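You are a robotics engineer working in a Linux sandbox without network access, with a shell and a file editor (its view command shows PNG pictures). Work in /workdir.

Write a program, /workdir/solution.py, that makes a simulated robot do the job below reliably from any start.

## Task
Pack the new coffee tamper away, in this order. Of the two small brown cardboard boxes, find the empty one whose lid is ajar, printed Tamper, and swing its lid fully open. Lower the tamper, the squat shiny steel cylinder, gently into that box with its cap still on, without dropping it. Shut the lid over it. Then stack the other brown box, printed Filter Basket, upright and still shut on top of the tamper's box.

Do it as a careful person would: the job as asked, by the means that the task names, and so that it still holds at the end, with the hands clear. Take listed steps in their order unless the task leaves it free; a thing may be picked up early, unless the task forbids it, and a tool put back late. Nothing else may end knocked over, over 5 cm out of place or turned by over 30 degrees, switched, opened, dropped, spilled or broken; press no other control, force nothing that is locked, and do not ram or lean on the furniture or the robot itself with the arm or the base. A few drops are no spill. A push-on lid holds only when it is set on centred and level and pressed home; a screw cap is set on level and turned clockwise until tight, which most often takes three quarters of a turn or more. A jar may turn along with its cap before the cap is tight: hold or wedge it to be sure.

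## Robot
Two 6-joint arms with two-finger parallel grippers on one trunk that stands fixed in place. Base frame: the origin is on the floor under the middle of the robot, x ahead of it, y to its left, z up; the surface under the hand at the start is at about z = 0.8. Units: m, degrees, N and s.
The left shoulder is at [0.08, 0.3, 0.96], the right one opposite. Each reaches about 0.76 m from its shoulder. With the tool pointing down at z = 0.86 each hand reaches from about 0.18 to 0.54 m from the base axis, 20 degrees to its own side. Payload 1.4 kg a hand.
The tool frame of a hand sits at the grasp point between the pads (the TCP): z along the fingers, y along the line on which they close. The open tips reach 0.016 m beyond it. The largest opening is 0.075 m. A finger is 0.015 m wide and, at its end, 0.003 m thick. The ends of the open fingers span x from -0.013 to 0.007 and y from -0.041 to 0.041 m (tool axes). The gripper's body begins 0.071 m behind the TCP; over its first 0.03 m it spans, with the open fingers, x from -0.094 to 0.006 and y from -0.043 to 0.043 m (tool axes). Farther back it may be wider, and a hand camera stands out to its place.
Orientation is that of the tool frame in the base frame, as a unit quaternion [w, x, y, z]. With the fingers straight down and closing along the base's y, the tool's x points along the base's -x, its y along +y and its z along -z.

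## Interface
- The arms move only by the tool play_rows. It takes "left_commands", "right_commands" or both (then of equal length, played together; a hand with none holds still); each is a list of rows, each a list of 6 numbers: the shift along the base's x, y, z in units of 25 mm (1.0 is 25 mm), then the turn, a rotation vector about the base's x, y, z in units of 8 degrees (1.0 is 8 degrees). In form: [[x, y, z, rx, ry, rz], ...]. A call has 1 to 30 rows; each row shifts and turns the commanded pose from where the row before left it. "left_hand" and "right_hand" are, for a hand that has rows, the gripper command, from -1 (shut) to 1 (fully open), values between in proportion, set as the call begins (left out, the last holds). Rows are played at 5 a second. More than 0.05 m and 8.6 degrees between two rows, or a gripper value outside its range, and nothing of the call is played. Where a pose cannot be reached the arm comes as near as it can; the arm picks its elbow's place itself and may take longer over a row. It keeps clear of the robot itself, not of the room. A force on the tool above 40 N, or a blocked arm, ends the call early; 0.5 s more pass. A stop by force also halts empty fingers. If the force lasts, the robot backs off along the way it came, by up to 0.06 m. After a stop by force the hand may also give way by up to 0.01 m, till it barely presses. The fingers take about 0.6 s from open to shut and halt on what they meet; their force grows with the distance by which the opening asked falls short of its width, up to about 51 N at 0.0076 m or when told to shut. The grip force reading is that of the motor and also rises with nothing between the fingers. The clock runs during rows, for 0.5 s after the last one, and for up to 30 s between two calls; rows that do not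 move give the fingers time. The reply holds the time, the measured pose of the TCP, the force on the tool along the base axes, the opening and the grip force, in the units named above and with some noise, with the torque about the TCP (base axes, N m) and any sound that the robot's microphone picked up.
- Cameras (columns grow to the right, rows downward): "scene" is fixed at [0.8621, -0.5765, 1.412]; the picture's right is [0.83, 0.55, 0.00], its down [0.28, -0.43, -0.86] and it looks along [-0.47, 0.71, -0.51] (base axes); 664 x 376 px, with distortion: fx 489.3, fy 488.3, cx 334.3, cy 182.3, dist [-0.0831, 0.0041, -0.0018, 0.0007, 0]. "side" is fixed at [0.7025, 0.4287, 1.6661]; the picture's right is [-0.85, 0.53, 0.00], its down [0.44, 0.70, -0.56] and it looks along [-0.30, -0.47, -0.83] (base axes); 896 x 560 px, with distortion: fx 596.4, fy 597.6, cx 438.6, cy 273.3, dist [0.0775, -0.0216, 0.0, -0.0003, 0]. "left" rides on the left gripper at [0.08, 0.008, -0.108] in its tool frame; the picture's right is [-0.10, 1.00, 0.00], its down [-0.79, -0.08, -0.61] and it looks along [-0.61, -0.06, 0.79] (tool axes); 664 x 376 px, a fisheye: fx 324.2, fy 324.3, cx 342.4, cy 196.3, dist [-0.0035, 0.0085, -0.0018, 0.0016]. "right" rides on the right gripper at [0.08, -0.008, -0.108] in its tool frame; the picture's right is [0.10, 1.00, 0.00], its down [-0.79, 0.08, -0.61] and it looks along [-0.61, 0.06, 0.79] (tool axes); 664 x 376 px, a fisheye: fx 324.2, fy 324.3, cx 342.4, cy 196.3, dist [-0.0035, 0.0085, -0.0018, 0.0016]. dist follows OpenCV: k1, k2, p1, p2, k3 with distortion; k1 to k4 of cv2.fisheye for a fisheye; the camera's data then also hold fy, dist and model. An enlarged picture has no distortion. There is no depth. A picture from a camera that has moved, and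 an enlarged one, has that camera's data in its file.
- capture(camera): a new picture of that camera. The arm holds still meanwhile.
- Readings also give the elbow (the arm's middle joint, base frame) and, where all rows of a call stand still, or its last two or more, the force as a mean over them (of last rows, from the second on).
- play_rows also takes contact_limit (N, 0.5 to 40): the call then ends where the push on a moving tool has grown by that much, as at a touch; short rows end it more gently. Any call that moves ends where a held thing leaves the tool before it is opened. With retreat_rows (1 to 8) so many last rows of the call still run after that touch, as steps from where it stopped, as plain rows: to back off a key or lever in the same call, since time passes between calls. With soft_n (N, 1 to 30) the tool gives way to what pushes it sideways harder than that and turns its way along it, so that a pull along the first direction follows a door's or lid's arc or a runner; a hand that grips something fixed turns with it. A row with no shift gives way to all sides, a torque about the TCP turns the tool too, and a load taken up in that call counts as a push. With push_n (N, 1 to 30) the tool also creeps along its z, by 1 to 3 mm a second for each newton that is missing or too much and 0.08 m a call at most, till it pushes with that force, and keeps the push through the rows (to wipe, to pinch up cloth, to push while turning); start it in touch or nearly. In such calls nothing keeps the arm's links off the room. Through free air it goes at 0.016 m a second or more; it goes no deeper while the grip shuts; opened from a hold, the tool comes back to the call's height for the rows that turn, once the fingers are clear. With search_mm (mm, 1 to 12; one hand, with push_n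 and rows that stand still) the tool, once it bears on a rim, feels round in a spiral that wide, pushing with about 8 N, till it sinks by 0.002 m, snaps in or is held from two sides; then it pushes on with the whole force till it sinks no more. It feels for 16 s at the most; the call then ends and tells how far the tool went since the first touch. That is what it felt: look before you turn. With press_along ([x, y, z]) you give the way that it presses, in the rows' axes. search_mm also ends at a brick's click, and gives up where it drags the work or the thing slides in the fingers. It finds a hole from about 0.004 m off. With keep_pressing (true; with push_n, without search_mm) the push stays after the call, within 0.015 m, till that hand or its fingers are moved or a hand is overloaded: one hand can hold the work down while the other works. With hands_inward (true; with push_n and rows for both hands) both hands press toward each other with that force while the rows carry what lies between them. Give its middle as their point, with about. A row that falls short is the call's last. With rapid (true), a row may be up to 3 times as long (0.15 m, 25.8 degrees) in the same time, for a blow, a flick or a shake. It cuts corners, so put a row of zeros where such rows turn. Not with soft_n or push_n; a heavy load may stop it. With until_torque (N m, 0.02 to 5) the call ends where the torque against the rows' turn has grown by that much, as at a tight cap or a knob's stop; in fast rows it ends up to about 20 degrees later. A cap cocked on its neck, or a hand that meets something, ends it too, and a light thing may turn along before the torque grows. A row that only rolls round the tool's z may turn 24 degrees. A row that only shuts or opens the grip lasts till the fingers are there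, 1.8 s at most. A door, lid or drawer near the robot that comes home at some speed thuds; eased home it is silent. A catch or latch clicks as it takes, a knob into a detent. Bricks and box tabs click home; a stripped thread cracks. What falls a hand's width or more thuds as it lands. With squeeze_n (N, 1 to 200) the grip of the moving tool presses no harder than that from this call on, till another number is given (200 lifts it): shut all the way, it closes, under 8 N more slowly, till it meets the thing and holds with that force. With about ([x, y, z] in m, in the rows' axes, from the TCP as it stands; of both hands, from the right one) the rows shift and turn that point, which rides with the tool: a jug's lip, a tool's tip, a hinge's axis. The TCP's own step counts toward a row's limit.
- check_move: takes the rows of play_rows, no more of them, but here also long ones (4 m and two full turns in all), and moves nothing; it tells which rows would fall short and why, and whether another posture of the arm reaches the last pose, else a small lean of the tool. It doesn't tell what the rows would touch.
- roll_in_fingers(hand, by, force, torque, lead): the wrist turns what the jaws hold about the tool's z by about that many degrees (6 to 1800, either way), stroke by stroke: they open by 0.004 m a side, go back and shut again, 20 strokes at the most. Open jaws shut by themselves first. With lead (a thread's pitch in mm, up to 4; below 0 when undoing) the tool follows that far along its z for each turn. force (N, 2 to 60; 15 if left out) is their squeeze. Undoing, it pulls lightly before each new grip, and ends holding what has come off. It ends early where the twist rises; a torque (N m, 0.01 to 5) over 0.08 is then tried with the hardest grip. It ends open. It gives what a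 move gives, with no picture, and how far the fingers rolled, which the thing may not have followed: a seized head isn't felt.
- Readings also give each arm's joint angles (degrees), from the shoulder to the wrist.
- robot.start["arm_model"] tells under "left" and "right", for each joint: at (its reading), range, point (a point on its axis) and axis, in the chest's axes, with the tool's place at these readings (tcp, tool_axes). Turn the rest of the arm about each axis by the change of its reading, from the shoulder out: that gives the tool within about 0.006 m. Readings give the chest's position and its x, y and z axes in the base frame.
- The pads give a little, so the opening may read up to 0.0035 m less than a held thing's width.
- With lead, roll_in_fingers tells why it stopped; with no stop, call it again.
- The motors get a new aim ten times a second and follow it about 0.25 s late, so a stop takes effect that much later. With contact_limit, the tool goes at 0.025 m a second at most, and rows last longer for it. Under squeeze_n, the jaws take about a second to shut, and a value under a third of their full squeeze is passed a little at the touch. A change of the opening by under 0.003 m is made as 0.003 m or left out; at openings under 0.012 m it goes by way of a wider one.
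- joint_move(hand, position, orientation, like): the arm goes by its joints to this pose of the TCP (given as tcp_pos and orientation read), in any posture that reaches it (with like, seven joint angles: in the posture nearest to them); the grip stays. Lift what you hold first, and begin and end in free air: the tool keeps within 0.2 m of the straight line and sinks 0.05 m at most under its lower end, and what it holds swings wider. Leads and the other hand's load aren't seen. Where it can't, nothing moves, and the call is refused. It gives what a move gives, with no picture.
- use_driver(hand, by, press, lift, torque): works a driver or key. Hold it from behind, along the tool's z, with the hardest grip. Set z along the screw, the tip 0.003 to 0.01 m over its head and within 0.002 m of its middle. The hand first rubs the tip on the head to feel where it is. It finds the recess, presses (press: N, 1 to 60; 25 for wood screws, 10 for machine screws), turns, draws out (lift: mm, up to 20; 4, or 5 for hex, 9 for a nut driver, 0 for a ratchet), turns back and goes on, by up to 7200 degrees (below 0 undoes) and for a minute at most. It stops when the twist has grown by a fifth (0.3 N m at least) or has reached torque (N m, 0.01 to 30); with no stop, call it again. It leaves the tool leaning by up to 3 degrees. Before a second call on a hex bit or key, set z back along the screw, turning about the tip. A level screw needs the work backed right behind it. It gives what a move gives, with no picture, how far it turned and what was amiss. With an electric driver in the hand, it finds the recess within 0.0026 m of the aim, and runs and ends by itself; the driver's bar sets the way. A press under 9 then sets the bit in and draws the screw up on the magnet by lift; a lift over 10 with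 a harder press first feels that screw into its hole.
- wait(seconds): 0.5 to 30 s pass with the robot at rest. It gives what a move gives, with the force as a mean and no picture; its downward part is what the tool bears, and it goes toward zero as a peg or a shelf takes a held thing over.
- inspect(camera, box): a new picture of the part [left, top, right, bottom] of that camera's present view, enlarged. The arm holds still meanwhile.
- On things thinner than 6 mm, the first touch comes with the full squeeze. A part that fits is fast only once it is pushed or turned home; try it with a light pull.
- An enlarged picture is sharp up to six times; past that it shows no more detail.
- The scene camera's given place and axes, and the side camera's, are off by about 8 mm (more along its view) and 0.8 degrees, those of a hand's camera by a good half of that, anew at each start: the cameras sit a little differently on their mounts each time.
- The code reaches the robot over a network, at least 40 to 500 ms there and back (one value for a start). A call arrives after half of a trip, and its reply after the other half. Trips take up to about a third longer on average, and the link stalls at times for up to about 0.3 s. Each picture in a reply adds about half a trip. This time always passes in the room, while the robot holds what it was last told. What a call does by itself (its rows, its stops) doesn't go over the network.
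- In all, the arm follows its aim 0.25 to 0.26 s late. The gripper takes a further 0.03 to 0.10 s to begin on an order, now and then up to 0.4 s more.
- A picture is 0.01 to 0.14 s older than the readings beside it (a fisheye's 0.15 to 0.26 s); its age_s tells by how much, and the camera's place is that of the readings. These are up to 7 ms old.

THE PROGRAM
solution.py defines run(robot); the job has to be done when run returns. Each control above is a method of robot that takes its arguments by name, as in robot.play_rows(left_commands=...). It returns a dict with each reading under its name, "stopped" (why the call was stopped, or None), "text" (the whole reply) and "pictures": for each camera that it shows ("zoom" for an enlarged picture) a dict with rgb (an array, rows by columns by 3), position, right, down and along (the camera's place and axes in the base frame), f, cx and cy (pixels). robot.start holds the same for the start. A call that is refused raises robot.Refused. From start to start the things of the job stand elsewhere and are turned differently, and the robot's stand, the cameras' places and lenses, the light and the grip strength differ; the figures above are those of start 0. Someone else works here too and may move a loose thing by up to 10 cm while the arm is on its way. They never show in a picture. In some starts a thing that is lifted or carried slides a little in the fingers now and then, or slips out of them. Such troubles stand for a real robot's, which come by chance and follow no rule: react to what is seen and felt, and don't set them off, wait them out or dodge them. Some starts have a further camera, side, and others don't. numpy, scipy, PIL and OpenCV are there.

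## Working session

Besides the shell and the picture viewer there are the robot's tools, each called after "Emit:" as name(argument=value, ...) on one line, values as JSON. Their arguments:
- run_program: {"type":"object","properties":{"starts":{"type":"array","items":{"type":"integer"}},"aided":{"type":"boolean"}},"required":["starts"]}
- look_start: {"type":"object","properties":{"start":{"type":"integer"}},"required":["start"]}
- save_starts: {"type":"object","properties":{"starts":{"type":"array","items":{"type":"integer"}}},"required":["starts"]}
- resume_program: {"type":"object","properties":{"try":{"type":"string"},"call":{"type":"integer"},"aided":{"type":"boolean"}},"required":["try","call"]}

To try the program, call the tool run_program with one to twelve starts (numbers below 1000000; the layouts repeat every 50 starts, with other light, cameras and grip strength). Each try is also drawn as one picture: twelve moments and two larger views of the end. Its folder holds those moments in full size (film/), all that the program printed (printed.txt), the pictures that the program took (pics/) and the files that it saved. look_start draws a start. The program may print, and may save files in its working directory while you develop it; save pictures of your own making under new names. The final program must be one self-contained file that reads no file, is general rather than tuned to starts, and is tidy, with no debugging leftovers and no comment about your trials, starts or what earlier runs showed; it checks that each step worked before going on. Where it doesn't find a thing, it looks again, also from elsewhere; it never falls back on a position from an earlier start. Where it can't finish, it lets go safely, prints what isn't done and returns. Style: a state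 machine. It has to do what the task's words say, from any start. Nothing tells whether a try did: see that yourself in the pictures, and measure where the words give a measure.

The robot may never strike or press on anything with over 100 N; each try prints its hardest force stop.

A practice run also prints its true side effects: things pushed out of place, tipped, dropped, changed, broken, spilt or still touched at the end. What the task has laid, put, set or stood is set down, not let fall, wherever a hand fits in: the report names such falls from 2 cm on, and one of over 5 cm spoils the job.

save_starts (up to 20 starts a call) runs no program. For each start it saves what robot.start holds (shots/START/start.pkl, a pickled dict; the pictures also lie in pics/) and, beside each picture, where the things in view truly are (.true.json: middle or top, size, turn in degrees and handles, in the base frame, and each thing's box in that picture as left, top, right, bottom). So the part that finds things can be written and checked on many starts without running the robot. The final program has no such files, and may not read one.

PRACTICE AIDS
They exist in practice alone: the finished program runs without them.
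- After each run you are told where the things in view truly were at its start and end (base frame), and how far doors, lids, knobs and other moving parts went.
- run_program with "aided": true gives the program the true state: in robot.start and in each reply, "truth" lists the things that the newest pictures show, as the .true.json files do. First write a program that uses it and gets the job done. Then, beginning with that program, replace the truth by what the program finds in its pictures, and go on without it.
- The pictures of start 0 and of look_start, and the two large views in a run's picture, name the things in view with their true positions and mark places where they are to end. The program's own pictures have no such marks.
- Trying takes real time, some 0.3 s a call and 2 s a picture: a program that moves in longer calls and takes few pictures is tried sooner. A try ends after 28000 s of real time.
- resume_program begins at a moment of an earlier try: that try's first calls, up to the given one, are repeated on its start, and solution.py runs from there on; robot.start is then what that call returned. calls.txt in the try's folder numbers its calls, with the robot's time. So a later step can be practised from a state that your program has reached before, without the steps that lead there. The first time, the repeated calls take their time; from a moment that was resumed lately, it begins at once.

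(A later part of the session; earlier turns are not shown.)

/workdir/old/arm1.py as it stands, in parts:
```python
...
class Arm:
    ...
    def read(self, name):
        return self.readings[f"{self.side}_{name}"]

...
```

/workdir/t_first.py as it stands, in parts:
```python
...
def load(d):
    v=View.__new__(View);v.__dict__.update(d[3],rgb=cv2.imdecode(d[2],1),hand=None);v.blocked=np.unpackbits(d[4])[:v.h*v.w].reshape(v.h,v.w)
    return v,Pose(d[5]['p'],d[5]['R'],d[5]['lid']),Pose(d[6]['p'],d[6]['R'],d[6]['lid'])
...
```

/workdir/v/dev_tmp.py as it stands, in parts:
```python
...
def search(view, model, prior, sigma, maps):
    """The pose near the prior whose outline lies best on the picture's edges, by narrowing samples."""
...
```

```bash
cd /workdir && cat src/plan.py
```

```text
# ---------------------------------------------------------------- what stands on the table

CRUISE = 0.125      # how high above the table a hand travels: clear also of what the cameras can't make out


class Thing:
    """A thing of the job: its model, how it is held and carried, and where it was last seen."""

    def __init__(self, name, model, width=0.0, force=0.0, weight=0.0, holds=(), leeway=0.004, cruise=CRUISE):
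        self.name, self.model, self.leeway, self.cruise, self.pose = name, model, leeway, cruise, None
        self.width, self.force, self.weight, self.holds = width, force, weight, holds


class Table:
    """The things of the job, and how high everything else on the table may be."""

    SPACE = GRID + np.arange(0, 0.111, 0.01)[:, None, None, None] * UP

    def __init__(self, things):
        self.things = things
        self.blind_spots = []       # tool poses from which a hand's camera didn't find what it looked for
        self.forget()

    def forget(self):
        self.empty, self.taken = np.zeros((2,) + self.SPACE.shape[:3], bool)
        self.clutter = np.zeros(GRID.shape[:2])

    def carve(self, view, within=2.0):
        """Space is empty where a camera sees bare table through it; what stays taken may be filled."""
        bare = cv2.morphologyEx(view.bare.astype(np.uint8), cv2.MORPH_CLOSE, disc(1))
        bare, shown = view.sample(cv2.erode(bare, disc(2)) > 0, self.SPACE)
        shown &= np.linalg.norm(GRID - view.p, axis=-1) < within
        self.empty |= shown & bare
        known = [thing for thing in self.things if thing.pose]
        for thing in known:
            hull = thing.pose.at(thing.model.hull(thing.pose.lid))
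            view = view.without([hull], round(0.02 * view.scale(thing.pose.p)))
        self.taken |= shown & ~bare & view.sample(view.bare, self.SPACE)[1]
        self.clutter = 0.01 * np.cumprod(self.taken & ~self.empty, 0).sum(0)
        for thing in known:
            self.clutter[np.linalg.norm((GRID - thing.pose.p)[..., :2], axis=-1) < 0.055] = 0
        front_edge = np.argmax(self.empty[0].sum(1) > 2 * (self.clutter > 0).sum(1) + 10)
        self.clutter[:front_edge + 4] = 0

    def sight(self, view, thing, prior, sigma, doubtful=False):
        """Fits a thing in a view, leaving out what other things hide of it.
        With a doubtful prior the search goes farther, and the thing's colour has to bear out what it finds."""
        def depth(points):
            return np.linalg.norm(points.mean(0) - view.p)
        screens = [other.pose.at(points) for other in self.things if other.pose and other is not thing
                   for points in other.model.screens(other.pose.lid)]
        middle = prior.at([[0, 0, thing.model.height / 2]])
        view = view.without([points for points in screens if depth(points) < depth(middle) - 0.005])
        pose = fit(view, thing.model, prior, sigma, ring=12 * doubtful)
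        if doubtful:
            pose.merit *= min(0.4 + 0.75 * thing.model.likeness(view, pose), 1)
        return pose

    def gaps(self, points, room, skip=()):
        """The least spare room of the points (..., n, 3) to the table top and the things on it."""
        flat = points.reshape(-1, 3)
        distances = [thing.model.distance(thing.pose.local(flat), thing.pose.lid) for thing in self.things
                     if thing.pose and thing not in skip]
        return (np.min(distances + [flat[:, 2] - TABLE_Z], 0).reshape(points.shape[:-1]) - room).min(-1)

    @staticmethod
    def crowding(heights, points, room):
        """How deep the points (..., n, 3) reach under these heights over GRID."""
        cell = ((points - GRID[0, 0])[..., :2] / CELL).round().astype(int)
        i, j = (np.clip(cell[..., k], 0, heights.shape[k] - 1) for k in (0, 1))
        return np.maximum(heights[i, j] - (points[..., 2] - room - TABLE_Z), 0).max(-1)

    def free_places(self):
        """Places of bare table with room around them, and the radius of that room."""
        free = self.empty[0].astype(np.uint8)
        for thing in self.things:
            if thing.pose:
                cells = (thing.pose.at(thing.model.hull(thing.pose.lid)) - GRID[0, 0])[:, [1, 0]] / CELL
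                cv2.fillConvexPoly(free, cv2.convexHull(cells.round().astype(np.int32)), 0)
        room = cv2.distanceTransform(np.pad(free, 1), cv2.DIST_L2, 5)[1:-1, 1:-1] * CELL
        coarse = np.s_[::8, ::8]
        wanted = (room[coarse] > 0.055) & WORK_AREA[coarse]
        return GRID[coarse][wanted], room[coarse][wanted]

    def cost(self, arm, poses, opening, near):
        """How awkward these tool poses are; infinite if one is out of reach or collides.
        near pairs the things that the hand may come close to with their poses, or with None if it may touch them."""
        solved = [arm.kin.inverse(*pose) for pose in poses]
        reach = min(room for _, room in solved)
        if reach < 0.02:
            return np.inf
        shapes = [arm.shape(pose, opening) for pose in poses]
        points, room = np.array([points for points, _ in shapes]), shapes[0][1]
        flat, flat_room = points.reshape(-1, 3), np.tile(room, len(poses))
        for thing, pose in near:
            if pose and (thing.model.distance(pose.local(flat), pose.lid) < flat_room).any():
                return np.inf
        gap = self.gaps(points, room, [thing for thing, _ in near]).min()
        if gap < 0 or np.linalg.norm(points - arm.neighbour, axis=-1).min() < 0.14:
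            return np.inf
        swing, roll = abs(solved[0][0] - arm.kin.rest)[4:]
        return ((0.1 / reach) ** 2 + (max(0.025 - gap, 0) / 0.012) ** 2 + 0.3 * swing ** 2 + 0.1 * roll ** 2
                + self.crowding(self.clutter, points, room).max() / 0.02 + 1.5 * self.blindness(poses))

    def blindness(self, poses):
        """How many looks from about these tool poses have been in vain, so that the next is taken from elsewhere."""
        return sum(max(math.exp(-np.sum((p - q) ** 2) / 0.04 ** 2 - np.sum((R - S) ** 2) / 0.4 ** 2) for p, R in poses)
                   for q, S in self.blind_spots)

    def route(self, arm, goal, load=None):
        """Poses to the goal that pass over what stands between; load is (thing, points in the tool's frame)."""
        speed = 0.1 if load else 0.15
        path = arm.swing(goal, speed)
        lifts, needed = np.arange(0, 0.2, 0.01), []
        widened = cv2.dilate(self.clutter, disc(7))
        cruise = load[0].cruise if load else CRUISE
        for p, R in path:
            away = min(np.linalg.norm((p - end[0])[:2]) for end in (path[0], goal))
            heights = (widened if away > 0.04 else self.clutter) + 0.025
            points, room = arm.shape((p, R), MAX_OPENING)
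            if load:
                points, room = np.vstack([points, p + load[1] @ R.T]), np.r_[room, np.zeros(len(load[1]))]
            points = points + lifts[:, None, None] * UP
            clear = self.gaps(points, room, load[:1] if load else ()) > 0.026
            clear &= self.crowding(heights, points, room) == 0
            clear &= points[..., 2].min(-1) > TABLE_Z + min(cruise, 2.5 * (away - 0.02))
            needed.append(lifts[np.argmax(clear) if clear[-1] else -1])
        along = np.arange(len(path)) * 0.2 * speed
        lifts = (np.array(needed) - 0.7 * np.maximum(abs(along - along[:, None]) - 0.03, 0)).max(1)
        path = [raised(pose, lift) for pose, lift in zip(path, lifts)]
        return straight(arm.pose, path[0], 0.6 * speed) + path[1:] + straight(path[-1], goal, 0.6 * speed)


# ---------------------------------------------------------------- planning a move of a thing

FAR, NEAR = 0.088, 0.035       # how far the hand stands back for its first and its second look
RELEASE = 0.0025               # how far the fingers open inside the box
TILTS = np.radians(np.r_[-18:40:6, 40:62:3, 63:73:2])


def grasp(heading, tilt, hold):
    """The tool's pose in a thing's frame; hold is the fingertips' (height, shift along the heading)."""
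    R = pointing(heading, tilt)
    ahead = hold[1] + 0.009 * math.sin(tilt)
    tip = np.array([ahead * math.cos(heading), ahead * math.sin(heading), hold[0] + 0.0066 * abs(math.sin(tilt))])
    return tip - R @ TIP, R


class Move:
    """A way to hold a thing (arm, tilt, hold) and the heading of the grasp; then how far the thing is to be turned
    against its seat, which is a free place on the table, or None for the tamper's box."""

    def __init__(self, cost, way, heading, turn, place):
        self.cost, self.way, self.heading, self.turn, self.place = cost, way, heading, turn, place
        self.arm, self.opening = way[0], MAX_OPENING

    def entry(self, lid):
        return grasp(self.heading, *self.way[1:])

    def hover(self, model, lid):
        """Just above the thing: from here a finger that misses lands on its top and doesn't push it away."""
        return raised(self.entry(lid), model.height + 0.007 - self.way[2][0])


class MovePlanner:
    """Finds how to bring a thing into or onto the box, if need be by way of a free place nearer by."""

    def __init__(self, table, arms, thing, box):
        self.table, self.arms, self.thing, self.box = table, arms, thing, box
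        self.into = isinstance(thing.model, Tamper)
        self.ways = [(arm, tilt, hold) for arm in arms for tilt in TILTS for hold in thing.holds]

    def best_heading(self, way, pose, headings, lift, opening, near=()):
        """The least cost and its heading; headings maps each to a cost of its own."""
        arm, tilt, hold = way
        results = []
        for heading, extra in headings.items():
            tool = pose.tool(grasp(heading, tilt, hold))
            poses = [tool, raised(tool, lift), drawn_back(tool, FAR)]
            results.append((extra + self.table.cost(arm, poses, opening, [(self.thing, pose), *near]), heading))
        return min(results, default=(np.inf, 0.0))

    def on_table(self, way, pose):
        if self.into:
            headings = way[0].heading_to(pose.p) - pose.yaw + np.radians([0, -12, 12, -24, 24])
        else:
            headings = np.radians([0, 90, 180, 270])
        return self.best_heading(way, pose, dict.fromkeys(headings, way[2][2]), 0.035, MAX_OPENING)

    def at_box(self, way):
        _, tilt, hold = way
        box, model = self.box.pose.standing(), self.box.model
        pose = Pose(box.at(model.seat(self.into)), box.R)
        if not self.into:
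            headings = dict.fromkeys(np.radians([0, 90, 180, 270]), 0.0)
            return self.best_heading(way, pose, headings, 0.03, MAX_OPENING, [(self.box, box)])
        if hold[0] < Tamper.shoulder or tilt > np.radians(50):
            return np.inf, 0.0
        room = {heading: self.finger_room(grasp(heading, tilt, hold)) for heading in np.radians(range(0, 360, 45))}
        headings = {heading: (max(0.0015 - spare, 0) / 0.0012) ** 2 + ((tilt - 0.25) / 0.35) ** 2
                    for heading, spare in room.items() if spare > -0.0005}
        return self.best_heading(way, pose, headings, 0.08, self.thing.width, [(self.box, box)])

    def finger_room(self, tool):
        """The room between the box's walls and the fingers as they let go of the tamper in it."""
        model, heights = self.box.model, np.arange(0.016, -0.012, -0.001)
        fingers = np.vstack([finger_points(self.thing.width + RELEASE, side, heights) for side in (1, -1)])
        x, y, z = (model.seat(True) + tool[0] + fingers @ tool[1].T).T
        return np.minimum(model.a - abs(x), model.b - abs(y))[z < model.height].min() - model.WALL

    def plan(self, begun=None, direct=True):
        """The best move, or None; begun is a move whose grasp is already made."""
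        start = self.thing.pose.standing()
        picks = {begun.way: (0.0, begun.heading)} if begun else {way: self.on_table(way, start) for way in self.ways}
        ends = {way: self.at_box(way) for way in self.ways}
        moves = [self.move(way, picks[way], ends[way], None) for way in picks if direct]
        first = sorted(picks, key=lambda way: picks[way][0])[:4]
        second = sorted(ends, key=lambda way: ends[way][0] + way[2][2])[:4]
        if np.isfinite(picks[first[0]][0] + ends[second[0]][0]):
            moves += self.by_way_of_table(first, second, picks, ends)
        return min((move for move in moves if move), key=lambda move: move.cost, default=None)

    @staticmethod
    def move(way, pick, end, place, extra=0.0):
        cost = pick[0] + end[0] + extra + 0.3 * way[0].resting
        if np.isfinite(cost):
            return Move(cost, way, pick[1], end[1] - pick[1], place)

    def by_way_of_table(self, first, second, picks, ends):
        """Moves to a free place from which the thing can be taken anew and brought to the box."""
        spots, rooms = self.table.free_places()
        detour = np.linalg.norm(spots - self.thing.pose.p, axis=1) + np.linalg.norm(spots - self.box.pose.p, axis=1)
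        extra = 1.0 + detour + np.maximum(0.1 - rooms, 0) / 0.04
        stretch = np.maximum(first[0][0].distance_to(spots), second[0][0].distance_to(spots))
        for i in np.argsort(extra + 20 * np.maximum(stretch - 0.48, 0))[:8]:
            for yaw in np.radians([0] if self.into else [0, 30, 60]):
                place = Pose(spots[i], about_z(yaw))
                onward = min(self.on_table(way, place)[0] + ends[way][0] for way in second)
                for way in first:
                    sag = 40 * max(way[0].distance_to(place.p) - 0.55, 0)
                    cost = extra[i] + sag + onward - way[2][2]
                    yield self.move(way, picks[way], self.on_table(way, place), place, cost)


# ---------------------------------------------------------------- planning a push that turns a far box

SKEW_LEFT = np.radians(14)      # turning a box further than this pushes it off more than it gains


def skew(arm, pose):
    """How far a box's nearest face is turned away from facing the arm."""
    return wrap(pose.yaw - arm.heading_to(pose.p), np.pi / 2)


class Nudge:
    """Tool poses, in a box's frame, of a push near its nearest corner that turns a face toward the arm."""

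    opening = 0.0

    def __init__(self, arm, thing, tilt):
        heading, off = arm.heading_to(thing.pose.p) - thing.pose.yaw, skew(arm, thing.pose)
        side = np.sign(off)
        self.arm, self.turn = arm, side * SKEW_LEFT - off
        touch = about_z(heading + off) @ [-thing.model.a - 0.004, side * (thing.model.b - 0.009), 0.026]
        way = about_z(heading + off + self.turn / 2 + 0.45 * side)[:, 0]
        R = pointing(heading, tilt)
        self.start, self.end = ((touch + by * way - R @ TIP, R) for by in (-0.008, 0.09 * abs(self.turn)))

    def entry(self, lid):
        return self.start

    def hover(self, model, lid):
        return drawn_back(self.start, NEAR)


def plan_nudge(table, arms, thing):
    """The easiest push for the nearer arm, or None."""
    arm, box = min(arms, key=lambda arm: arm.distance_to(thing.pose.p)), thing.pose.standing()

    def cost(nudge):
        poses = [drawn_back(nudge.start, FAR), nudge.start]
        return max(table.cost(arm, [box.tool(pose) for pose in poses], 0.0, [(thing, box)]),
                   table.cost(arm, [box.tool(nudge.end)], 0.0, [(thing, None)]))

    if abs(skew(arm, box)) < SKEW_LEFT + 0.1:
        return None
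    nudge = min((Nudge(arm, thing, tilt) for tilt in np.radians(range(44, 64, 2))), key=cost)
    return nudge if np.isfinite(cost(nudge)) else None


# ---------------------------------------------------------------- planning a stroke that swings the lid

class Stroke:
    """Tool poses, in the box's frame, at which a finger just touches the lid to open it or to shut it."""

    # The lid's angle (degrees) and how far below its edge the finger is (mm). Under a low lid the finger rises
    # faster than the edge, so that friction helps; later it keeps pace with it, so that the box stays down.
    OPENING = [38, 66, 90, 115, 156], [24, 14, 10, 9, 12]
    SHUTTING = [6, 40, 90, 150], [1, 8, 11, 19]

    def __init__(self, box, arm, R, opening, opens):
        self.box, self.arm, self.R, self.opening, self.opens = box, arm, R, opening, opens
        self.push = np.array([-1.0 if opens else 1.0, 0, 0])
        self.end = np.radians(156 if opens else 6)
        sides = [1, -1] if opening == 0 else [-np.sign(R[:, 1] @ self.push)]
        self.parts = [np.vstack([finger_part(opening, side, part) for side in sides]) @ R.T for part in (0, 1)]
        self.idle = np.vstack([finger_part(opening, -sides[0], part) for part in (0, 1)]) @ R.T
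        points = np.vstack(self.parts)
        self.heights = points[:, 2].min() + np.arange(0, 0.06, 0.0005)
        self.front = self.profile(self.parts)
        self.corner = self.heights[(self.front - 1.5 * self.heights).argmax()]
        fronts = np.interp(self.corner + np.array([0.002, 0.012, 0.022]), self.heights, self.front)
        self.overhang = math.atan2(np.diff(fronts).max(), 0.01)
        foremost = np.interp(points[:, 2], self.heights, self.front) - points @ self.push < 0.002
        touching = points[foremost & (points[:, 2] < self.corner + 0.012), 1]
        self.middle = (touching.min() + touching.max()) / 2

    def profile(self, parts):
        """How far these convex sets of points reach toward the lid at each of the heights."""
        fronts = [np.full(len(self.heights), -1.0)]
        for points in filter(len, parts):
            outline = cv2.convexHull(np.float32([points @ self.push, points[:, 2]]).T.copy())[:, 0]
            outline = np.roll(outline, -outline[:, 1].argmin(), 0)
            front, heights = outline[:outline[:, 1].argmax() + 1].T
            fronts.append(np.interp(self.heights + 1e-6, heights, front, left=-1.0, right=-1.0))
        return np.max(fronts, 0)

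    @cached_property
    def inner_front(self):
        """The front of only as much of the finger as is well within the lid's width."""
        return self.profile([part[abs(part[:, 1] - self.middle) < self.box.b - 0.008] for part in self.parts])

    def level(self, lid):
        fold, edge = self.box.lid_edges(lid)
        depth = np.interp(np.degrees(lid), *(self.OPENING if self.opens else self.SHUTTING)) / 1000
        if self.opens:
            return max(edge[2] - depth - self.corner, self.box.height + 0.006 - self.heights[0])
        return fold[2] - depth - np.interp(np.degrees(lid), [30, 80], [self.heights[0], self.corner])

    def advance(self, lid, front):
        """How far along the push the tool is where this front meets the lid."""
        fold, edge = self.box.lid_edges(lid)
        section = np.vstack([np.linspace(self.box.hinge, fold, 128), np.linspace(fold, edge, 20)])
        fronts = np.interp(section[:, 2] - self.level(lid), self.heights, front, left=-1.0)
        return min((section @ self.push - fronts).min(), 0.2)

    def at(self, lid, back=0.0):
        return self.push * (self.advance(lid, self.front) - back) + [0, -self.middle, self.level(lid)], self.R

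    def pushing(self, lid):
        """A finger that leans over a wide open lid can only drag it up, so it has to bear on its edge."""
        lead = np.interp(self.overhang, [0, 0.8], [0, 0.008]) * np.interp(np.degrees(lid), [80, 120], [0, 1])
        return self.at(lid, 0.0 if self.opens else -lead)

    def slant(self):
        """How unfit the finger's front is to push the lid: it may lean over it, or hang too low behind its corner."""
        return ((max(self.overhang + 0.17, 0) / (0.15 if self.opens else 0.3)) ** 2
                + (max(-0.4 - self.overhang, 0) / 0.25) ** 2
                + (max(self.corner - self.heights[0] - 0.005, 0) / (0.002 if self.opens else 0.008)) ** 2)

    def risk(self, lid, pose):
        """How likely the finger is to pass by the lid's side, or the other one to meet the box or what is in it."""
        slack = self.advance(lid, self.inner_front) - self.advance(lid, self.front)
        gap = min(self.box.distance(pose[0] + self.idle, angle).min() for angle in (lid, 0)) if self.opening else np.inf
        return (slack / 0.002) ** 2 + (max(0.011 - gap, 0) / 0.003) ** 2

    def angles(self, lid):
        begin = lid - 0.1 * self.opens
        return np.linspace(begin, self.end, 2 + int(abs(self.end - begin) / 0.06))

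    def entry(self, lid):
        pose = self.at(max(self.angles(lid)[0], 0.1), 0.006 * min(lid, 1.0))
        return pose if self.opens else raised(pose, 0.006 * max(math.cos(lid), 0))

    def exit(self):
        return self.at(self.end, 0.008) if self.opens else raised(self.at(self.end), 0.007)

    def hover(self, model, lid):
        return drawn_back(self.entry(lid), NEAR)


def plan_stroke(table, arms, thing, opens):
    """The stroke that pushes the lid most squarely and leaves the arm the most room."""
    box, options = thing.pose.standing(), []
    for arm in arms:
        for lean, tilt, cant, turn in itertools.product(np.radians([0, -20, 20, -35, 35, -50, 50, -65, 65]),
                                                        np.radians(range(-10, 79, 8)),
                                                        (0, 0.25, 0.5) if opens else (0, -0.25), (0, 1, 2, 3)):
            heading = arm.heading_to(box.p) - box.yaw + lean
            R = about_z(heading) @ rotvec([0, -tilt, 0]) @ about_z(turn * np.pi / 2 - heading) @ pointing(0, 0)
            R = rotvec([0, cant, 0]) @ R
            if arm.kin.inverse(box.at([0, 0, 0.1]), box.R @ R)[1] < -0.3:
                continue
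            for opening in (0.0, MAX_OPENING)[:1 + turn % 2]:
                stroke = Stroke(thing.model, arm, R, opening, opens)
                cost = (stroke.slant() + (tilt / 1.1) ** 2 + abs(cant)
                        + 0.3 * (abs(lean) + (turn % 2 == 0) + arm.resting))
                options.append((cost, len(options), stroke))
    best, least = None, np.inf
    for cost, _, stroke in sorted(options):
        if cost > least:
            break
        moments = [(lid, [stroke.at(lid)]) for lid in np.linspace(box.lid, stroke.end, 7)]
        moments += [(lid, [drawn_back(pose, by) for by in (0, 0.02, FAR)])
                    for lid, pose in ((box.lid, stroke.entry(box.lid)), (stroke.end, stroke.exit()))]
        worst = 0.0
        for lid, poses in moments:
            near = [(thing, Pose(box.p, box.R, lid))]
            awkward = table.cost(stroke.arm, [box.tool(pose) for pose in poses], stroke.opening, near)
            worst = max(worst, awkward + stroke.risk(lid, poses[0]))
            if cost + worst >= least:
                break
        else:
            best, least = stroke, cost + worst
    return best
```

```bash
cd /workdir && cat > t_block.py <<'E'
import pickle,glob,numpy as np,os
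from scipy.spatial.transform import Rotation as Rot
out=[]
for f in sorted(glob.glob('runs/0[1-4]*/log.pkl')):
    if int(f[5:8])<17: continue
    try: log,st=pickle.load(open(f,'rb'))
    except Exception as e: continue
    if 'left_tcp_pos' not in st: continue
    cmd={h:[np.array(st[h+'_tcp_pos']),Rot.from_quat(np.roll(st[h+'_orientation'],-1))] for h in('left','right')}
    ok=True
    for n,(name,k,s,p) in enumerate(log):
        if name!='play_rows':continue
        h='left' if 'left_commands' in k else 'right'
        for r in k[h+'_commands']:
            cmd[h][0]=cmd[h][0]+0.025*np.array(r[:3]);cmd[h][1]=Rot.from_rotvec(np.radians(8)*np.array(r[3:]))*cmd[h][1]
        P=np.array(s[h+'_tcp_pos']);R=Rot.from_quat(np.roll(s[h+'_orientation'],-1))
        d=cmd[h][0]-P;a=np.degrees((cmd[h][1]*R.inv()).magnitude())
        last=np.abs(k[h+'_commands'][-2:]).max()
        out.append((f[5:-8],n+1,np.linalg.norm(d)*1000,a,bool(s['stopped']),last,len(k[h+'_commands']),s[h+'_opening'],(d*1000).round(0),str(s['stopped'])[:60]))
        if s['stopped']: break
print(len(out))
for o in out:
    if o[4]:print('STOP %s #%d gap %.1f ang %.1f'%o[:4],o[5:])
print()
for o in sorted(out,key=lambda o:-o[2])[:25]:print('%s #%d gap %.1f ang %.1f'%o[:4],o[4:9])
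print()
for o in sorted(out,key=lambda o:-o[3])[:15]:print('%s #%d gap %.1f ang %.1f'%o[:4],o[4:9])
E
python3 t_block.py; grep -h -B1 -A1 blocked runs/037_start433/printed.txt runs/022_start148/printed.txt | cut -c1-200
```

```text
17240
STOP 017_start1 #132 gap 103.5 ang 15.4 (np.float64(0.0), 3, 0.075, array([-44.,   3., -93.]), 'stopped in row 3 (left hand): the arm was blocked (hand on s')
STOP 017_start2 #71 gap 95.3 ang 13.3 (np.float64(0.4427543710702242), 8, 0.0483, array([20., -9., 93.]), 'stopped in row 8 (left hand): the arm was blocked; the comma')
STOP 021_start119 #79 gap 131.3 ang 20.4 (np.float64(0.4524015956158589), 30, 0.0482, array([ 43., -29., 121.]), 'stopped in row 30 (left hand): the arm was blocked; the comm')
STOP 021_start148 #70 gap 143.6 ang 21.4 (np.float64(0.3225111182012874), 30, 0.0485, array([ 31., -17., 139.]), 'stopped in row 30 (left hand): the arm was blocked; the comm')
STOP 029_start238 #158 gap 369.2 ang 58.4 (np.float64(0.10229023226891787), 30, 0.0, array([-157., -329.,   61.]), 'stopped in row 7 (right hand): the held thing left the tool;')
STOP 049_start780 #80 gap 48.3 ang 9.1 (np.float64(0.1439959612117203), 5, 0.0481, array([ 13., -20.,  42.]), 'stopped in row 5 (left hand): the arm was blocked; the comma')

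029_start238 #158 gap 369.2 ang 58.4 (True, np.float64(0.10229023226891787), 30, 0.0, array([-157., -329.,   61.]))
021_start148 #70 gap 143.6 ang 21.4 (True, np.float64(0.3225111182012874), 30, 0.0485, array([ 31., -17., 139.]))
021_start119 #79 gap 131.3 ang 20.4 (True, np.float64(0.4524015956158589), 30, 0.0482, array([ 43., -29., 121.]))
017_start1 #132 gap 103.5 ang 15.4 (True, np.float64(0.0), 3, 0.075, array([-44.,   3., -93.]))
017_start2 #71 gap 95.3 ang 13.3 (True, np.float64(0.4427543710702242), 8, 0.0483, array([20., -9., 93.]))
017_start1 #51 gap 81.9 ang 11.1 (False, np.float64(0.08821742614913308), 6, 0.0481, array([20.,  7., 79.]))
017_start1 #131 gap 76.4 ang 10.7 (False, np.float64(0.0), 3, 0.075, array([-30.,   1., -70.]))
020_start13 #66 gap 76.1 ang 11.8 (False, np.float64(0.4849566683197537), 30, 0.0484, array([ 13., -10.,  74.]))
021_start102 #44 gap 75.9 ang 11.5 (False, np.float64(0.2984728564743433), 30, 0.0482, array([10., -1., 75.]))
047_start248 #49 gap 74.7 ang 11.5 (False, np.float64(0.494114848609879), 30, 0.0479, array([16., -7., 73.]))
030_start248 #73 gap 73.0 ang 11.7 (False, np.float64(0.5004942654896416), 30, 0.0482, array([ 18., -11.,  70.]))
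049_start798 #48 gap 70.4 ang 11.1 (False, np.float64(0.5306448981237866), 30, 0.0483, array([ 14., -10.,  68.]))
017_start1 #50 gap 70.3 ang 10.5 (False, np.float64(0.3882350006516644), 8, 0.0481, array([20.,  7., 67.]))
024_start47 #119 gap 70.0 ang 8.5 (False, np.float64(0.0), 3, 0.0749, array([-21.,   3., -67.]))
032_start152 #77 gap 69.8 ang 11.5 (False, np.float64(0.4300009900870272), 30, 0.0485, array([ 8., -2., 69.]))
024_start13 #45 gap 69.7 ang 11.7 (False, np.float64(0.579766694812176), 30, 0.0481, array([ 16., -12.,  67.]))
034_start163 #57 gap 69.6 ang 11.2 (False, np.float64(0.6197072515660063), 30, 0.0482, array([ 14., -13.,  67.]))
018_start2 #62 gap 69.3 ang 11.0 (False, np.float64(0.4471139052729045), 30, 0.0483, array([13., -7., 68.]))
023_start13 #72 gap 68.9 ang 11.3 (False, np.float64(0.6081667967064597), 30, 0.0484, array([ 13., -12.,  67.]))
047_start167 #51 gap 67.3 ang 11.3 (False, np.float64(0.4339591262732245), 30, 0.0485, array([16., 12., 64.]))
021_start146 #69 gap 67.2 ang 10.7 (False, np.float64(0.5726688770011412), 30, 0.0482, array([13., -9., 65.]))
027_start119 #40 gap 67.0 ang 10.9 (False, np.float64(0.501583007437425), 30, 0.0482, array([ 18., -14.,  63.]))
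048_start167 #44 gap 66.8 ang 10.9 (False, np.float64(0.44708974961875203), 30, 0.0481, array([14., 11., 64.]))
024_start47 #118 gap 66.6 ang 8.0 (False, np.float64(0.0), 3, 0.0749, array([-20.,   2., -64.]))
029_start119 #45 gap 66.1 ang 11.0 (False, np.float64(0.4829500893221583), 30, 0.0482, array([ 18., -13.,  62.]))

029_start238 #158 gap 369.2 ang 58.4 (True, np.float64(0.10229023226891787), 30, 0.0, array([-157., -329.,   61.]))
021_start148 #70 gap 143.6 ang 21.4 (True, np.float64(0.3225111182012874), 30, 0.0485, array([ 31., -17., 139.]))
021_start119 #79 gap 131.3 ang 20.4 (True, np.float64(0.4524015956158589), 30, 0.0482, array([ 43., -29., 121.]))
017_start1 #132 gap 103.5 ang 15.4 (True, np.float64(0.0), 3, 0.075, array([-44.,   3., -93.]))
017_start2 #71 gap 95.3 ang 13.3 (True, np.float64(0.4427543710702242), 8, 0.0483, array([20., -9., 93.]))
020_start13 #66 gap 76.1 ang 11.8 (False, np.float64(0.4849566683197537), 30, 0.0484, array([ 13., -10.,  74.]))
030_start248 #73 gap 73.0 ang 11.7 (False, np.float64(0.5004942654896416), 30, 0.0482, array([ 18., -11.,  70.]))
024_start13 #45 gap 69.7 ang 11.7 (False, np.float64(0.579766694812176), 30, 0.0481, array([ 16., -12.,  67.]))
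021_start102 #44 gap 75.9 ang 11.5 (False, np.float64(0.2984728564743433), 30, 0.0482, array([10., -1., 75.]))
032_start152 #77 gap 69.8 ang 11.5 (False, np.float64(0.4300009900870272), 30, 0.0485, array([ 8., -2., 69.]))
024_start47 #121 gap 57.3 ang 11.5 (False, np.float64(0.07958542108432276), 15, 0.0745, array([-42.,   3., -39.]))
047_start248 #49 gap 74.7 ang 11.5 (False, np.float64(0.494114848609879), 30, 0.0479, array([16., -7., 73.]))
047_start167 #51 gap 67.3 ang 11.3 (False, np.float64(0.4339591262732245), 30, 0.0485, array([16., 12., 64.]))
023_start13 #72 gap 68.9 ang 11.3 (False, np.float64(0.6081667967064597), 30, 0.0484, array([ 13., -12.,  67.]))
024_start13 #46 gap 62.0 ang 11.2 (False, np.float64(0.0013995659081105544), 9, 0.0481, array([ 14., -14.,  59.]))
OPEN_LID: the tamper box isn't where it was last seen
SET_ASIDE: the left arm stopped in row 11 (left hand): the arm was blocked; the commanded pose is now the measured one
The tamper is packed, its box is shut, and the basket box stands on it.
--
6 135.3 [0.7127, 0.0428, 1.0117] None
4 137.4 [0.6827, 0.037, 0.919] stopped in row 4 (left hand): the arm was blocked; the commanded pose is now the measured one
```

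```bash
cd /workdir && cat > t_aside.py <<'E'
import glob,re,numpy as np
rows=[]
for f in sorted(glob.glob('runs/0[2-4]*/out.txt')):
    if int(f[5:8])<27: continue
    L=open(f).read().split('\n')
    for i,l in enumerate(L):
        if not l.startswith('== SET_ASIDE'):continue
        m=re.search(r'fit (tamper|basket box) \[\s*(\S+)\s+(\S+)\s+(\S+?)\s*\]',L[i-1])
        if not m: continue
        z0=float(m[4]);tcp=lambda s:eval(re.search(r'n\d+ (\[.*?\])',s)[1])
        pk=tcp(L[i-2]);op=lambda s:float(re.search(r'op (\S+)',s)[1])
        j=i+1;last=None;bad=False
        while j<len(L) and not L[j].startswith('=='):
            if L[j].strip().startswith('#'):
                if op(L[j])>0.0735:break
                last=L[j]
            j+=1
        if j>=len(L) or L[j].startswith('=='):bad=True
        if last is None: continue
        r=tcp(last);foot=r[2]*1000-(pk[2]*1000-z0)
        pl=[x for x in L[:i] if x.startswith('  plan (')][-1]
        rows.append((m[1],z0-800,foot-800,bad))
        print(f[5:-8],m[1],'origin %.0f foot %.0f diff %.0f'%(z0-800,foot-800,foot-z0),'BAD' if bad else '',pl[7:22],np.round(pk[:2],2),np.round(r[:2],2))
for n in('tamper','basket box'):
    a=np.array([r[1:3] for r in rows if r[0]==n and not r[3]]);print(n,len(a),a.mean(0),a.std(0),(a[:,1]-a[:,0]).mean(),(a[:,1]-a[:,0]).std(),np.polyfit(a[:,0],a[:,1],1))
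E
python3 t_aside.py
```

```text
027_start119 tamper origin -3 foot -8 diff -5  ('left', 63, (0 [0.7  0.01] [0.46 0.01]
027_start18 tamper origin 10 foot 5 diff -5  ('left', 61, (0 [0.7 0. ] [ 0.46 -0.03]
027_start20 tamper origin 14 foot 8 diff -6  ('left', 63, (0 [0.69 0.01] [0.42 0.04]
027_start71 tamper origin 9 foot 3 diff -6  ('right', 63, ( [0.7  0.01] [ 0.46 -0.08]
027_start71 basket box origin -1 foot 3 diff 4  ('left', 36, (0 [0.52 0.27] [0.43 0.04]
027_start78 tamper origin 5 foot 2 diff -3  ('right', 52, ( [ 0.65 -0.04] [ 0.47 -0.04]
027_start78 basket box origin 3 foot 8 diff 5  ('left', 52, (0 [0.67 0.25] [0.43 0.  ]
027_start84 tamper origin 2 foot -3 diff -5  ('left', 61, (0 [ 0.65 -0.04] [ 0.39 -0.04]
027_start84 basket box origin -8 foot -2 diff 6  ('left', 40, (0 [0.55 0.22] [0.42 0.  ]
027_start97 tamper origin 23 foot 17 diff -6  ('right', 61, ( [ 0.69 -0.04] [ 0.5  -0.13]
028_start119 tamper origin -3 foot -8 diff -5  ('left', 65, (0 [0.7  0.01] [0.43 0.01]
028_start224 tamper origin 11 foot 6 diff -5  ('right', 55, ( [ 0.69 -0.09] [ 0.5  -0.24]
028_start225 tamper origin 2 foot -3 diff -5  ('left', 61, (0 [0.7  0.06] [0.39 0.04]
028_start226 tamper origin 2 foot -3 diff -5  ('left', 52, (0 [0.65 0.06] [ 0.43 -0.  ]
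028_start226 basket box origin -4 foot -2 diff 2  ('left', 30, (0 [0.53 0.29] [ 0.43 -0.  ]
028_start227 tamper origin 6 foot 0 diff -6  ('right', 52, ( [ 0.65 -0.04] [ 0.51 -0.24]
028_start229 tamper origin 9 foot 5 diff -4  ('left', 63, (0 [0.7  0.01] [ 0.39 -0.03]
028_start231 tamper origin -4 foot -9 diff -5  ('right', 61, ( [ 0.7 -0.1] [ 0.5  -0.24]
028_start232 tamper origin 0 foot -4 diff -4  ('right', 52, ( [ 0.65 -0.05] [ 0.47 -0.04]
028_start233 tamper origin 15 foot 6 diff -9  ('right', 65, ( [0.69 0.01] [ 0.5 -0.2]
029_start119 tamper origin -3 foot -8 diff -6  ('left', 63, (0 [0.71 0.01] [0.46 0.  ]
029_start230 tamper origin 33 foot 28 diff -5  ('left', 61, (0 [0.69 0.06] [0.5  0.16]
029_start235 tamper origin 14 foot 6 diff -8  ('left', 61, (0 [0.7  0.06] [0.51 0.24]
029_start236 tamper origin 11 foot 7 diff -4  ('right', 52, ( [ 0.65 -0.04] [0.39 0.04]
029_start238 tamper origin 8 foot 3 diff -4  ('right', 52, ( [0.64 0.  ] [0.43 0.  ]
029_start239 tamper origin 6 foot 1 diff -6  ('left', 61, (0 [0.65 0.01] [0.43 0.04]
029_start241 tamper origin 12 foot 9 diff -4  ('right', 52, ( [ 0.65 -0.04] [ 0.43 -0.04]
029_start241 basket box origin 17 foot 21 diff 4  ('left', 49, (0 [0.62 0.14] [0.43 0.  ]
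029_start242 tamper origin 13 foot 7 diff -6  ('left', 52, (0 [0.65 0.01] [ 0.39 -0.04]
029_start243 tamper origin 16 foot 10 diff -6  ('right', 61, ( [ 0.69 -0.04] [ 0.46 -0.08]
029_start243 basket box origin 6 foot 8 diff 2  ('left', 58, (0 [0.74 0.25] [0.41 0.01]
030_start119 tamper origin 7 foot 1 diff -6  ('right', 63, ( [0.7  0.01] [ 0.46 -0.  ]
030_start119 basket box origin -9 foot -6 diff 3  ('left', 55, (0 [0.73 0.26] [0.47 0.  ]
030_start238 tamper origin 7 foot 3 diff -4  ('right', 55, ( [0.65 0.01] [0.43 0.  ]
030_start244 tamper origin 16 foot 12 diff -4  ('left', 63, (0 [0.7  0.01] [ 0.43 -0.04]
030_start245 tamper origin 17 foot 14 diff -4  ('left', 63, (0 [0.69 0.01] [0.42 0.04]
030_start246 tamper origin 15 foot 10 diff -6  ('left', 61, (0 [0.69 0.  ] [ 0.39 -0.04]
030_start247 tamper origin 23 foot 17 diff -6  ('right', 61, ( [ 0.69 -0.04] [ 0.5  -0.13]
030_start248 tamper origin 3 foot -2 diff -5  ('left', 69, (0 [0.75 0.06] [0.5  0.04]
030_start72 tamper origin 5 foot -0 diff -5  ('right', 52, ( [ 0.65 -0.04] [ 0.47 -0.08]
030_start72 basket box origin 13 foot 14 diff 1  ('left', 52, (0 [0.67 0.16] [ 0.43 -0.  ]
032_start150 tamper origin 8 foot 6 diff -2  ('left', 55, (0 [0.65 0.  ] [ 0.35 -0.16]
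032_start151 tamper origin 8 foot 2 diff -6  ('right', 61, ( [ 0.7  -0.04] [ 0.5  -0.12]
032_start151 basket box origin -5 foot -2 diff 3  ('left', 63, (0 [0.75 0.25] [ 0.42 -0.02]
032_start152 tamper origin 8 foot 1 diff -7  ('left', 69, (0 [0.75 0.06] [0.5  0.16]
032_start153 tamper origin 18 foot 14 diff -4  ('right', 61, ( [ 0.69 -0.1 ] [ 0.42 -0.  ]
032_start154 tamper origin 9 foot 3 diff -6  ('right', 61, ( [ 0.7  -0.04] [ 0.47 -0.04]
032_start155 tamper origin 6 foot -3 diff -10  ('right', 65, ( [0.7  0.01] [ 0.42 -0.32]
032_start156 tamper origin 2 foot -2 diff -4  ('left', 52, (0 [0.65 0.06] [0.43 0.  ]
032_start157 tamper origin 7 foot 3 diff -4  ('right', 52, ( [ 0.65 -0.04] [0.43 0.  ]
034_start158 tamper origin -7 foot -10 diff -2  ('left', 52, (0 [0.66 0.07] [0.43 0.  ]
034_start159 tamper origin 6 foot 1 diff -4  ('left', 63, (0 [0.7  0.01] [0.42 0.  ]
034_start159 basket box origin 1 foot 4 diff 2  ('left', 55, (0 [0.7 0.2] [0.43 0.  ]
034_start160 tamper origin 31 foot 27 diff -3  ('left', 63, (0 [0.69 0.  ] [0.43 0.  ]
034_start161 tamper origin 7 foot 2 diff -6  ('right', 61, ( [ 0.7  -0.05] [ 0.42 -0.04]
034_start162 tamper origin 9 foot 5 diff -4  ('right', 52, ( [0.65 0.01] [0.39 0.04]
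034_start163 tamper origin 5 foot -2 diff -7  ('left', 67, (0 [0.75 0.06] [ 0.46 -0.03]
034_start164 tamper origin 6 foot 2 diff -4  ('left', 52, (0 [0.65 0.  ] [ 0.39 -0.04]
034_start165 tamper origin 18 foot 13 diff -5  ('left', 49, (0 [0.65 0.06] [0.38 0.04]
034_start166 tamper origin -2 foot -8 diff -6  ('left', 63, (0 [0.7  0.01] [0.47 0.  ]
034_start167 tamper origin -3 foot -9 diff -6  ('right', 63, ( [0.7  0.01] [ 0.47 -0.04]
035_start162 tamper origin 8 foot 5 diff -3  ('right', 52, ( [0.65 0.01] [0.39 0.04]
039_start433 tamper origin 21 foot 15 diff -6  ('left', 61, (0 [0.69 0.  ] [0.38 0.12]
043_start616 tamper origin -4 foot -10 diff -6  ('left', 63, (0 [0.7  0.01] [0.43 0.  ]
043_start654321 tamper origin 10 foot 3 diff -8  ('right', 61, ( [0.7 0. ] [ 0.46 -0.08]
043_start654321 basket box origin -2 foot 2 diff 4  ('left', 30, (0 [0.52 0.27] [0.43 0.  ]
044_start654321 tamper origin 10 foot 2 diff -8  ('right', 61, ( [0.69 0.01] [ 0.46 -0.08]
044_start654321 basket box origin -2 foot 1 diff 3  ('left', 30, (0 [0.52 0.27] [ 0.43 -0.  ]
046_start730 tamper origin 32 foot 27 diff -4  ('left', 61, (0 [0.69 0.05] [0.51 0.16]
046_start733 tamper origin 22 foot 22 diff 0  ('left', 65, (0 [0.69 0.  ] [ 0.35 -0.16]
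046_start749 tamper origin 8 foot 1 diff -6  ('left', 61, (0 [0.7  0.05] [0.43 0.16]
047_start159 tamper origin 6 foot 1 diff -5  ('left', 63, (0 [0.7  0.01] [0.43 0.  ]
047_start159 basket box origin 1 foot 3 diff 2  ('left', 55, (0 [0.7 0.2] [0.43 0.  ]
047_start167 tamper origin -2 foot -9 diff -7  ('right', 63, ( [0.7 0. ] [ 0.47 -0.05]
047_start231 tamper origin -4 foot -9 diff -5  ('right', 61, ( [ 0.7 -0.1] [ 0.5  -0.24]
047_start238 tamper origin 7 foot 3 diff -4  ('right', 55, ( [0.65 0.01] [0.43 0.  ]
047_start246 tamper origin 16 foot 10 diff -6  ('left', 61, (0 [0.69 0.  ] [ 0.38 -0.04]
047_start248 tamper origin 3 foot -1 diff -4  ('left', 69, (0 [0.75 0.06] [0.42 0.04]
047_start730 tamper origin 32 foot 28 diff -5  ('left', 61, (0 [0.69 0.05] [0.51 0.16]
047_start733 tamper origin 14 foot 6 diff -8  ('right', 63, ( [0.69 0.01] [ 0.46 -0.2 ]
048_start167 tamper origin -3 foot -9 diff -6  ('right', 63, ( [0.71 0.  ] [ 0.47 -0.04]
048_start231 tamper origin -4 foot -9 diff -5  ('right', 61, ( [ 0.7 -0.1] [ 0.5  -0.24]
048_start238 tamper origin 7 foot 3 diff -4  ('right', 55, ( [0.65 0.01] [0.43 0.  ]
048_start246 tamper origin 16 foot 10 diff -6  ('left', 61, (0 [0.69 0.  ] [0.42 0.  ]
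048_start730 tamper origin 32 foot 27 diff -5  ('left', 63, (0 [0.7  0.06] [0.51 0.24]
048_start733 tamper origin 21 foot 21 diff -0  ('left', 65, (0 [0.69 0.  ] [ 0.35 -0.16]
049_start759 tamper origin 8 foot 1 diff -7  ('right', 63, ( [0.7 0. ] [ 0.46 -0.08]
049_start759 basket box origin -1 foot 1 diff 3  ('left', 55, (0 [0.7 0.2] [ 0.43 -0.04]
049_start767 tamper origin 4 foot -2 diff -6  ('left', 63, (0 [0.7  0.01] [ 0.46 -0.04]
049_start770 tamper origin 17 foot 10 diff -7  ('left', 63, (0 [0.7  0.01] [0.43 0.05]
049_start780 tamper origin 33 foot 31 diff -2 BAD ('left', 61, (0 [0.69 0.05] [ 0.34 -0.11]
049_start783 tamper origin 22 foot 16 diff -6  ('left', 63, (0 [0.69 0.  ] [0.39 0.12]
049_start788 tamper origin 6 foot 2 diff -5  ('right', 52, ( [0.65 0.01] [ 0.43 -0.  ]
049_start796 tamper origin 13 foot 9 diff -4  ('left', 63, (0 [0.69 0.  ] [ 0.42 -0.04]
049_start798 tamper origin 4 foot -2 diff -6  ('left', 69, (0 [0.75 0.06] [0.42 0.04]
tamper 80 [9.53 4.32] [9.13506158 9.45299423] -5.209999999999987 1.5526268064155044 [ 1.02096541 -5.40980038]
basket box 14 [0.54285714 3.67857143] [7.06325646 6.78182219] 3.135714285714284 1.3620400365717882 [0.94235639 3.16700653]
```

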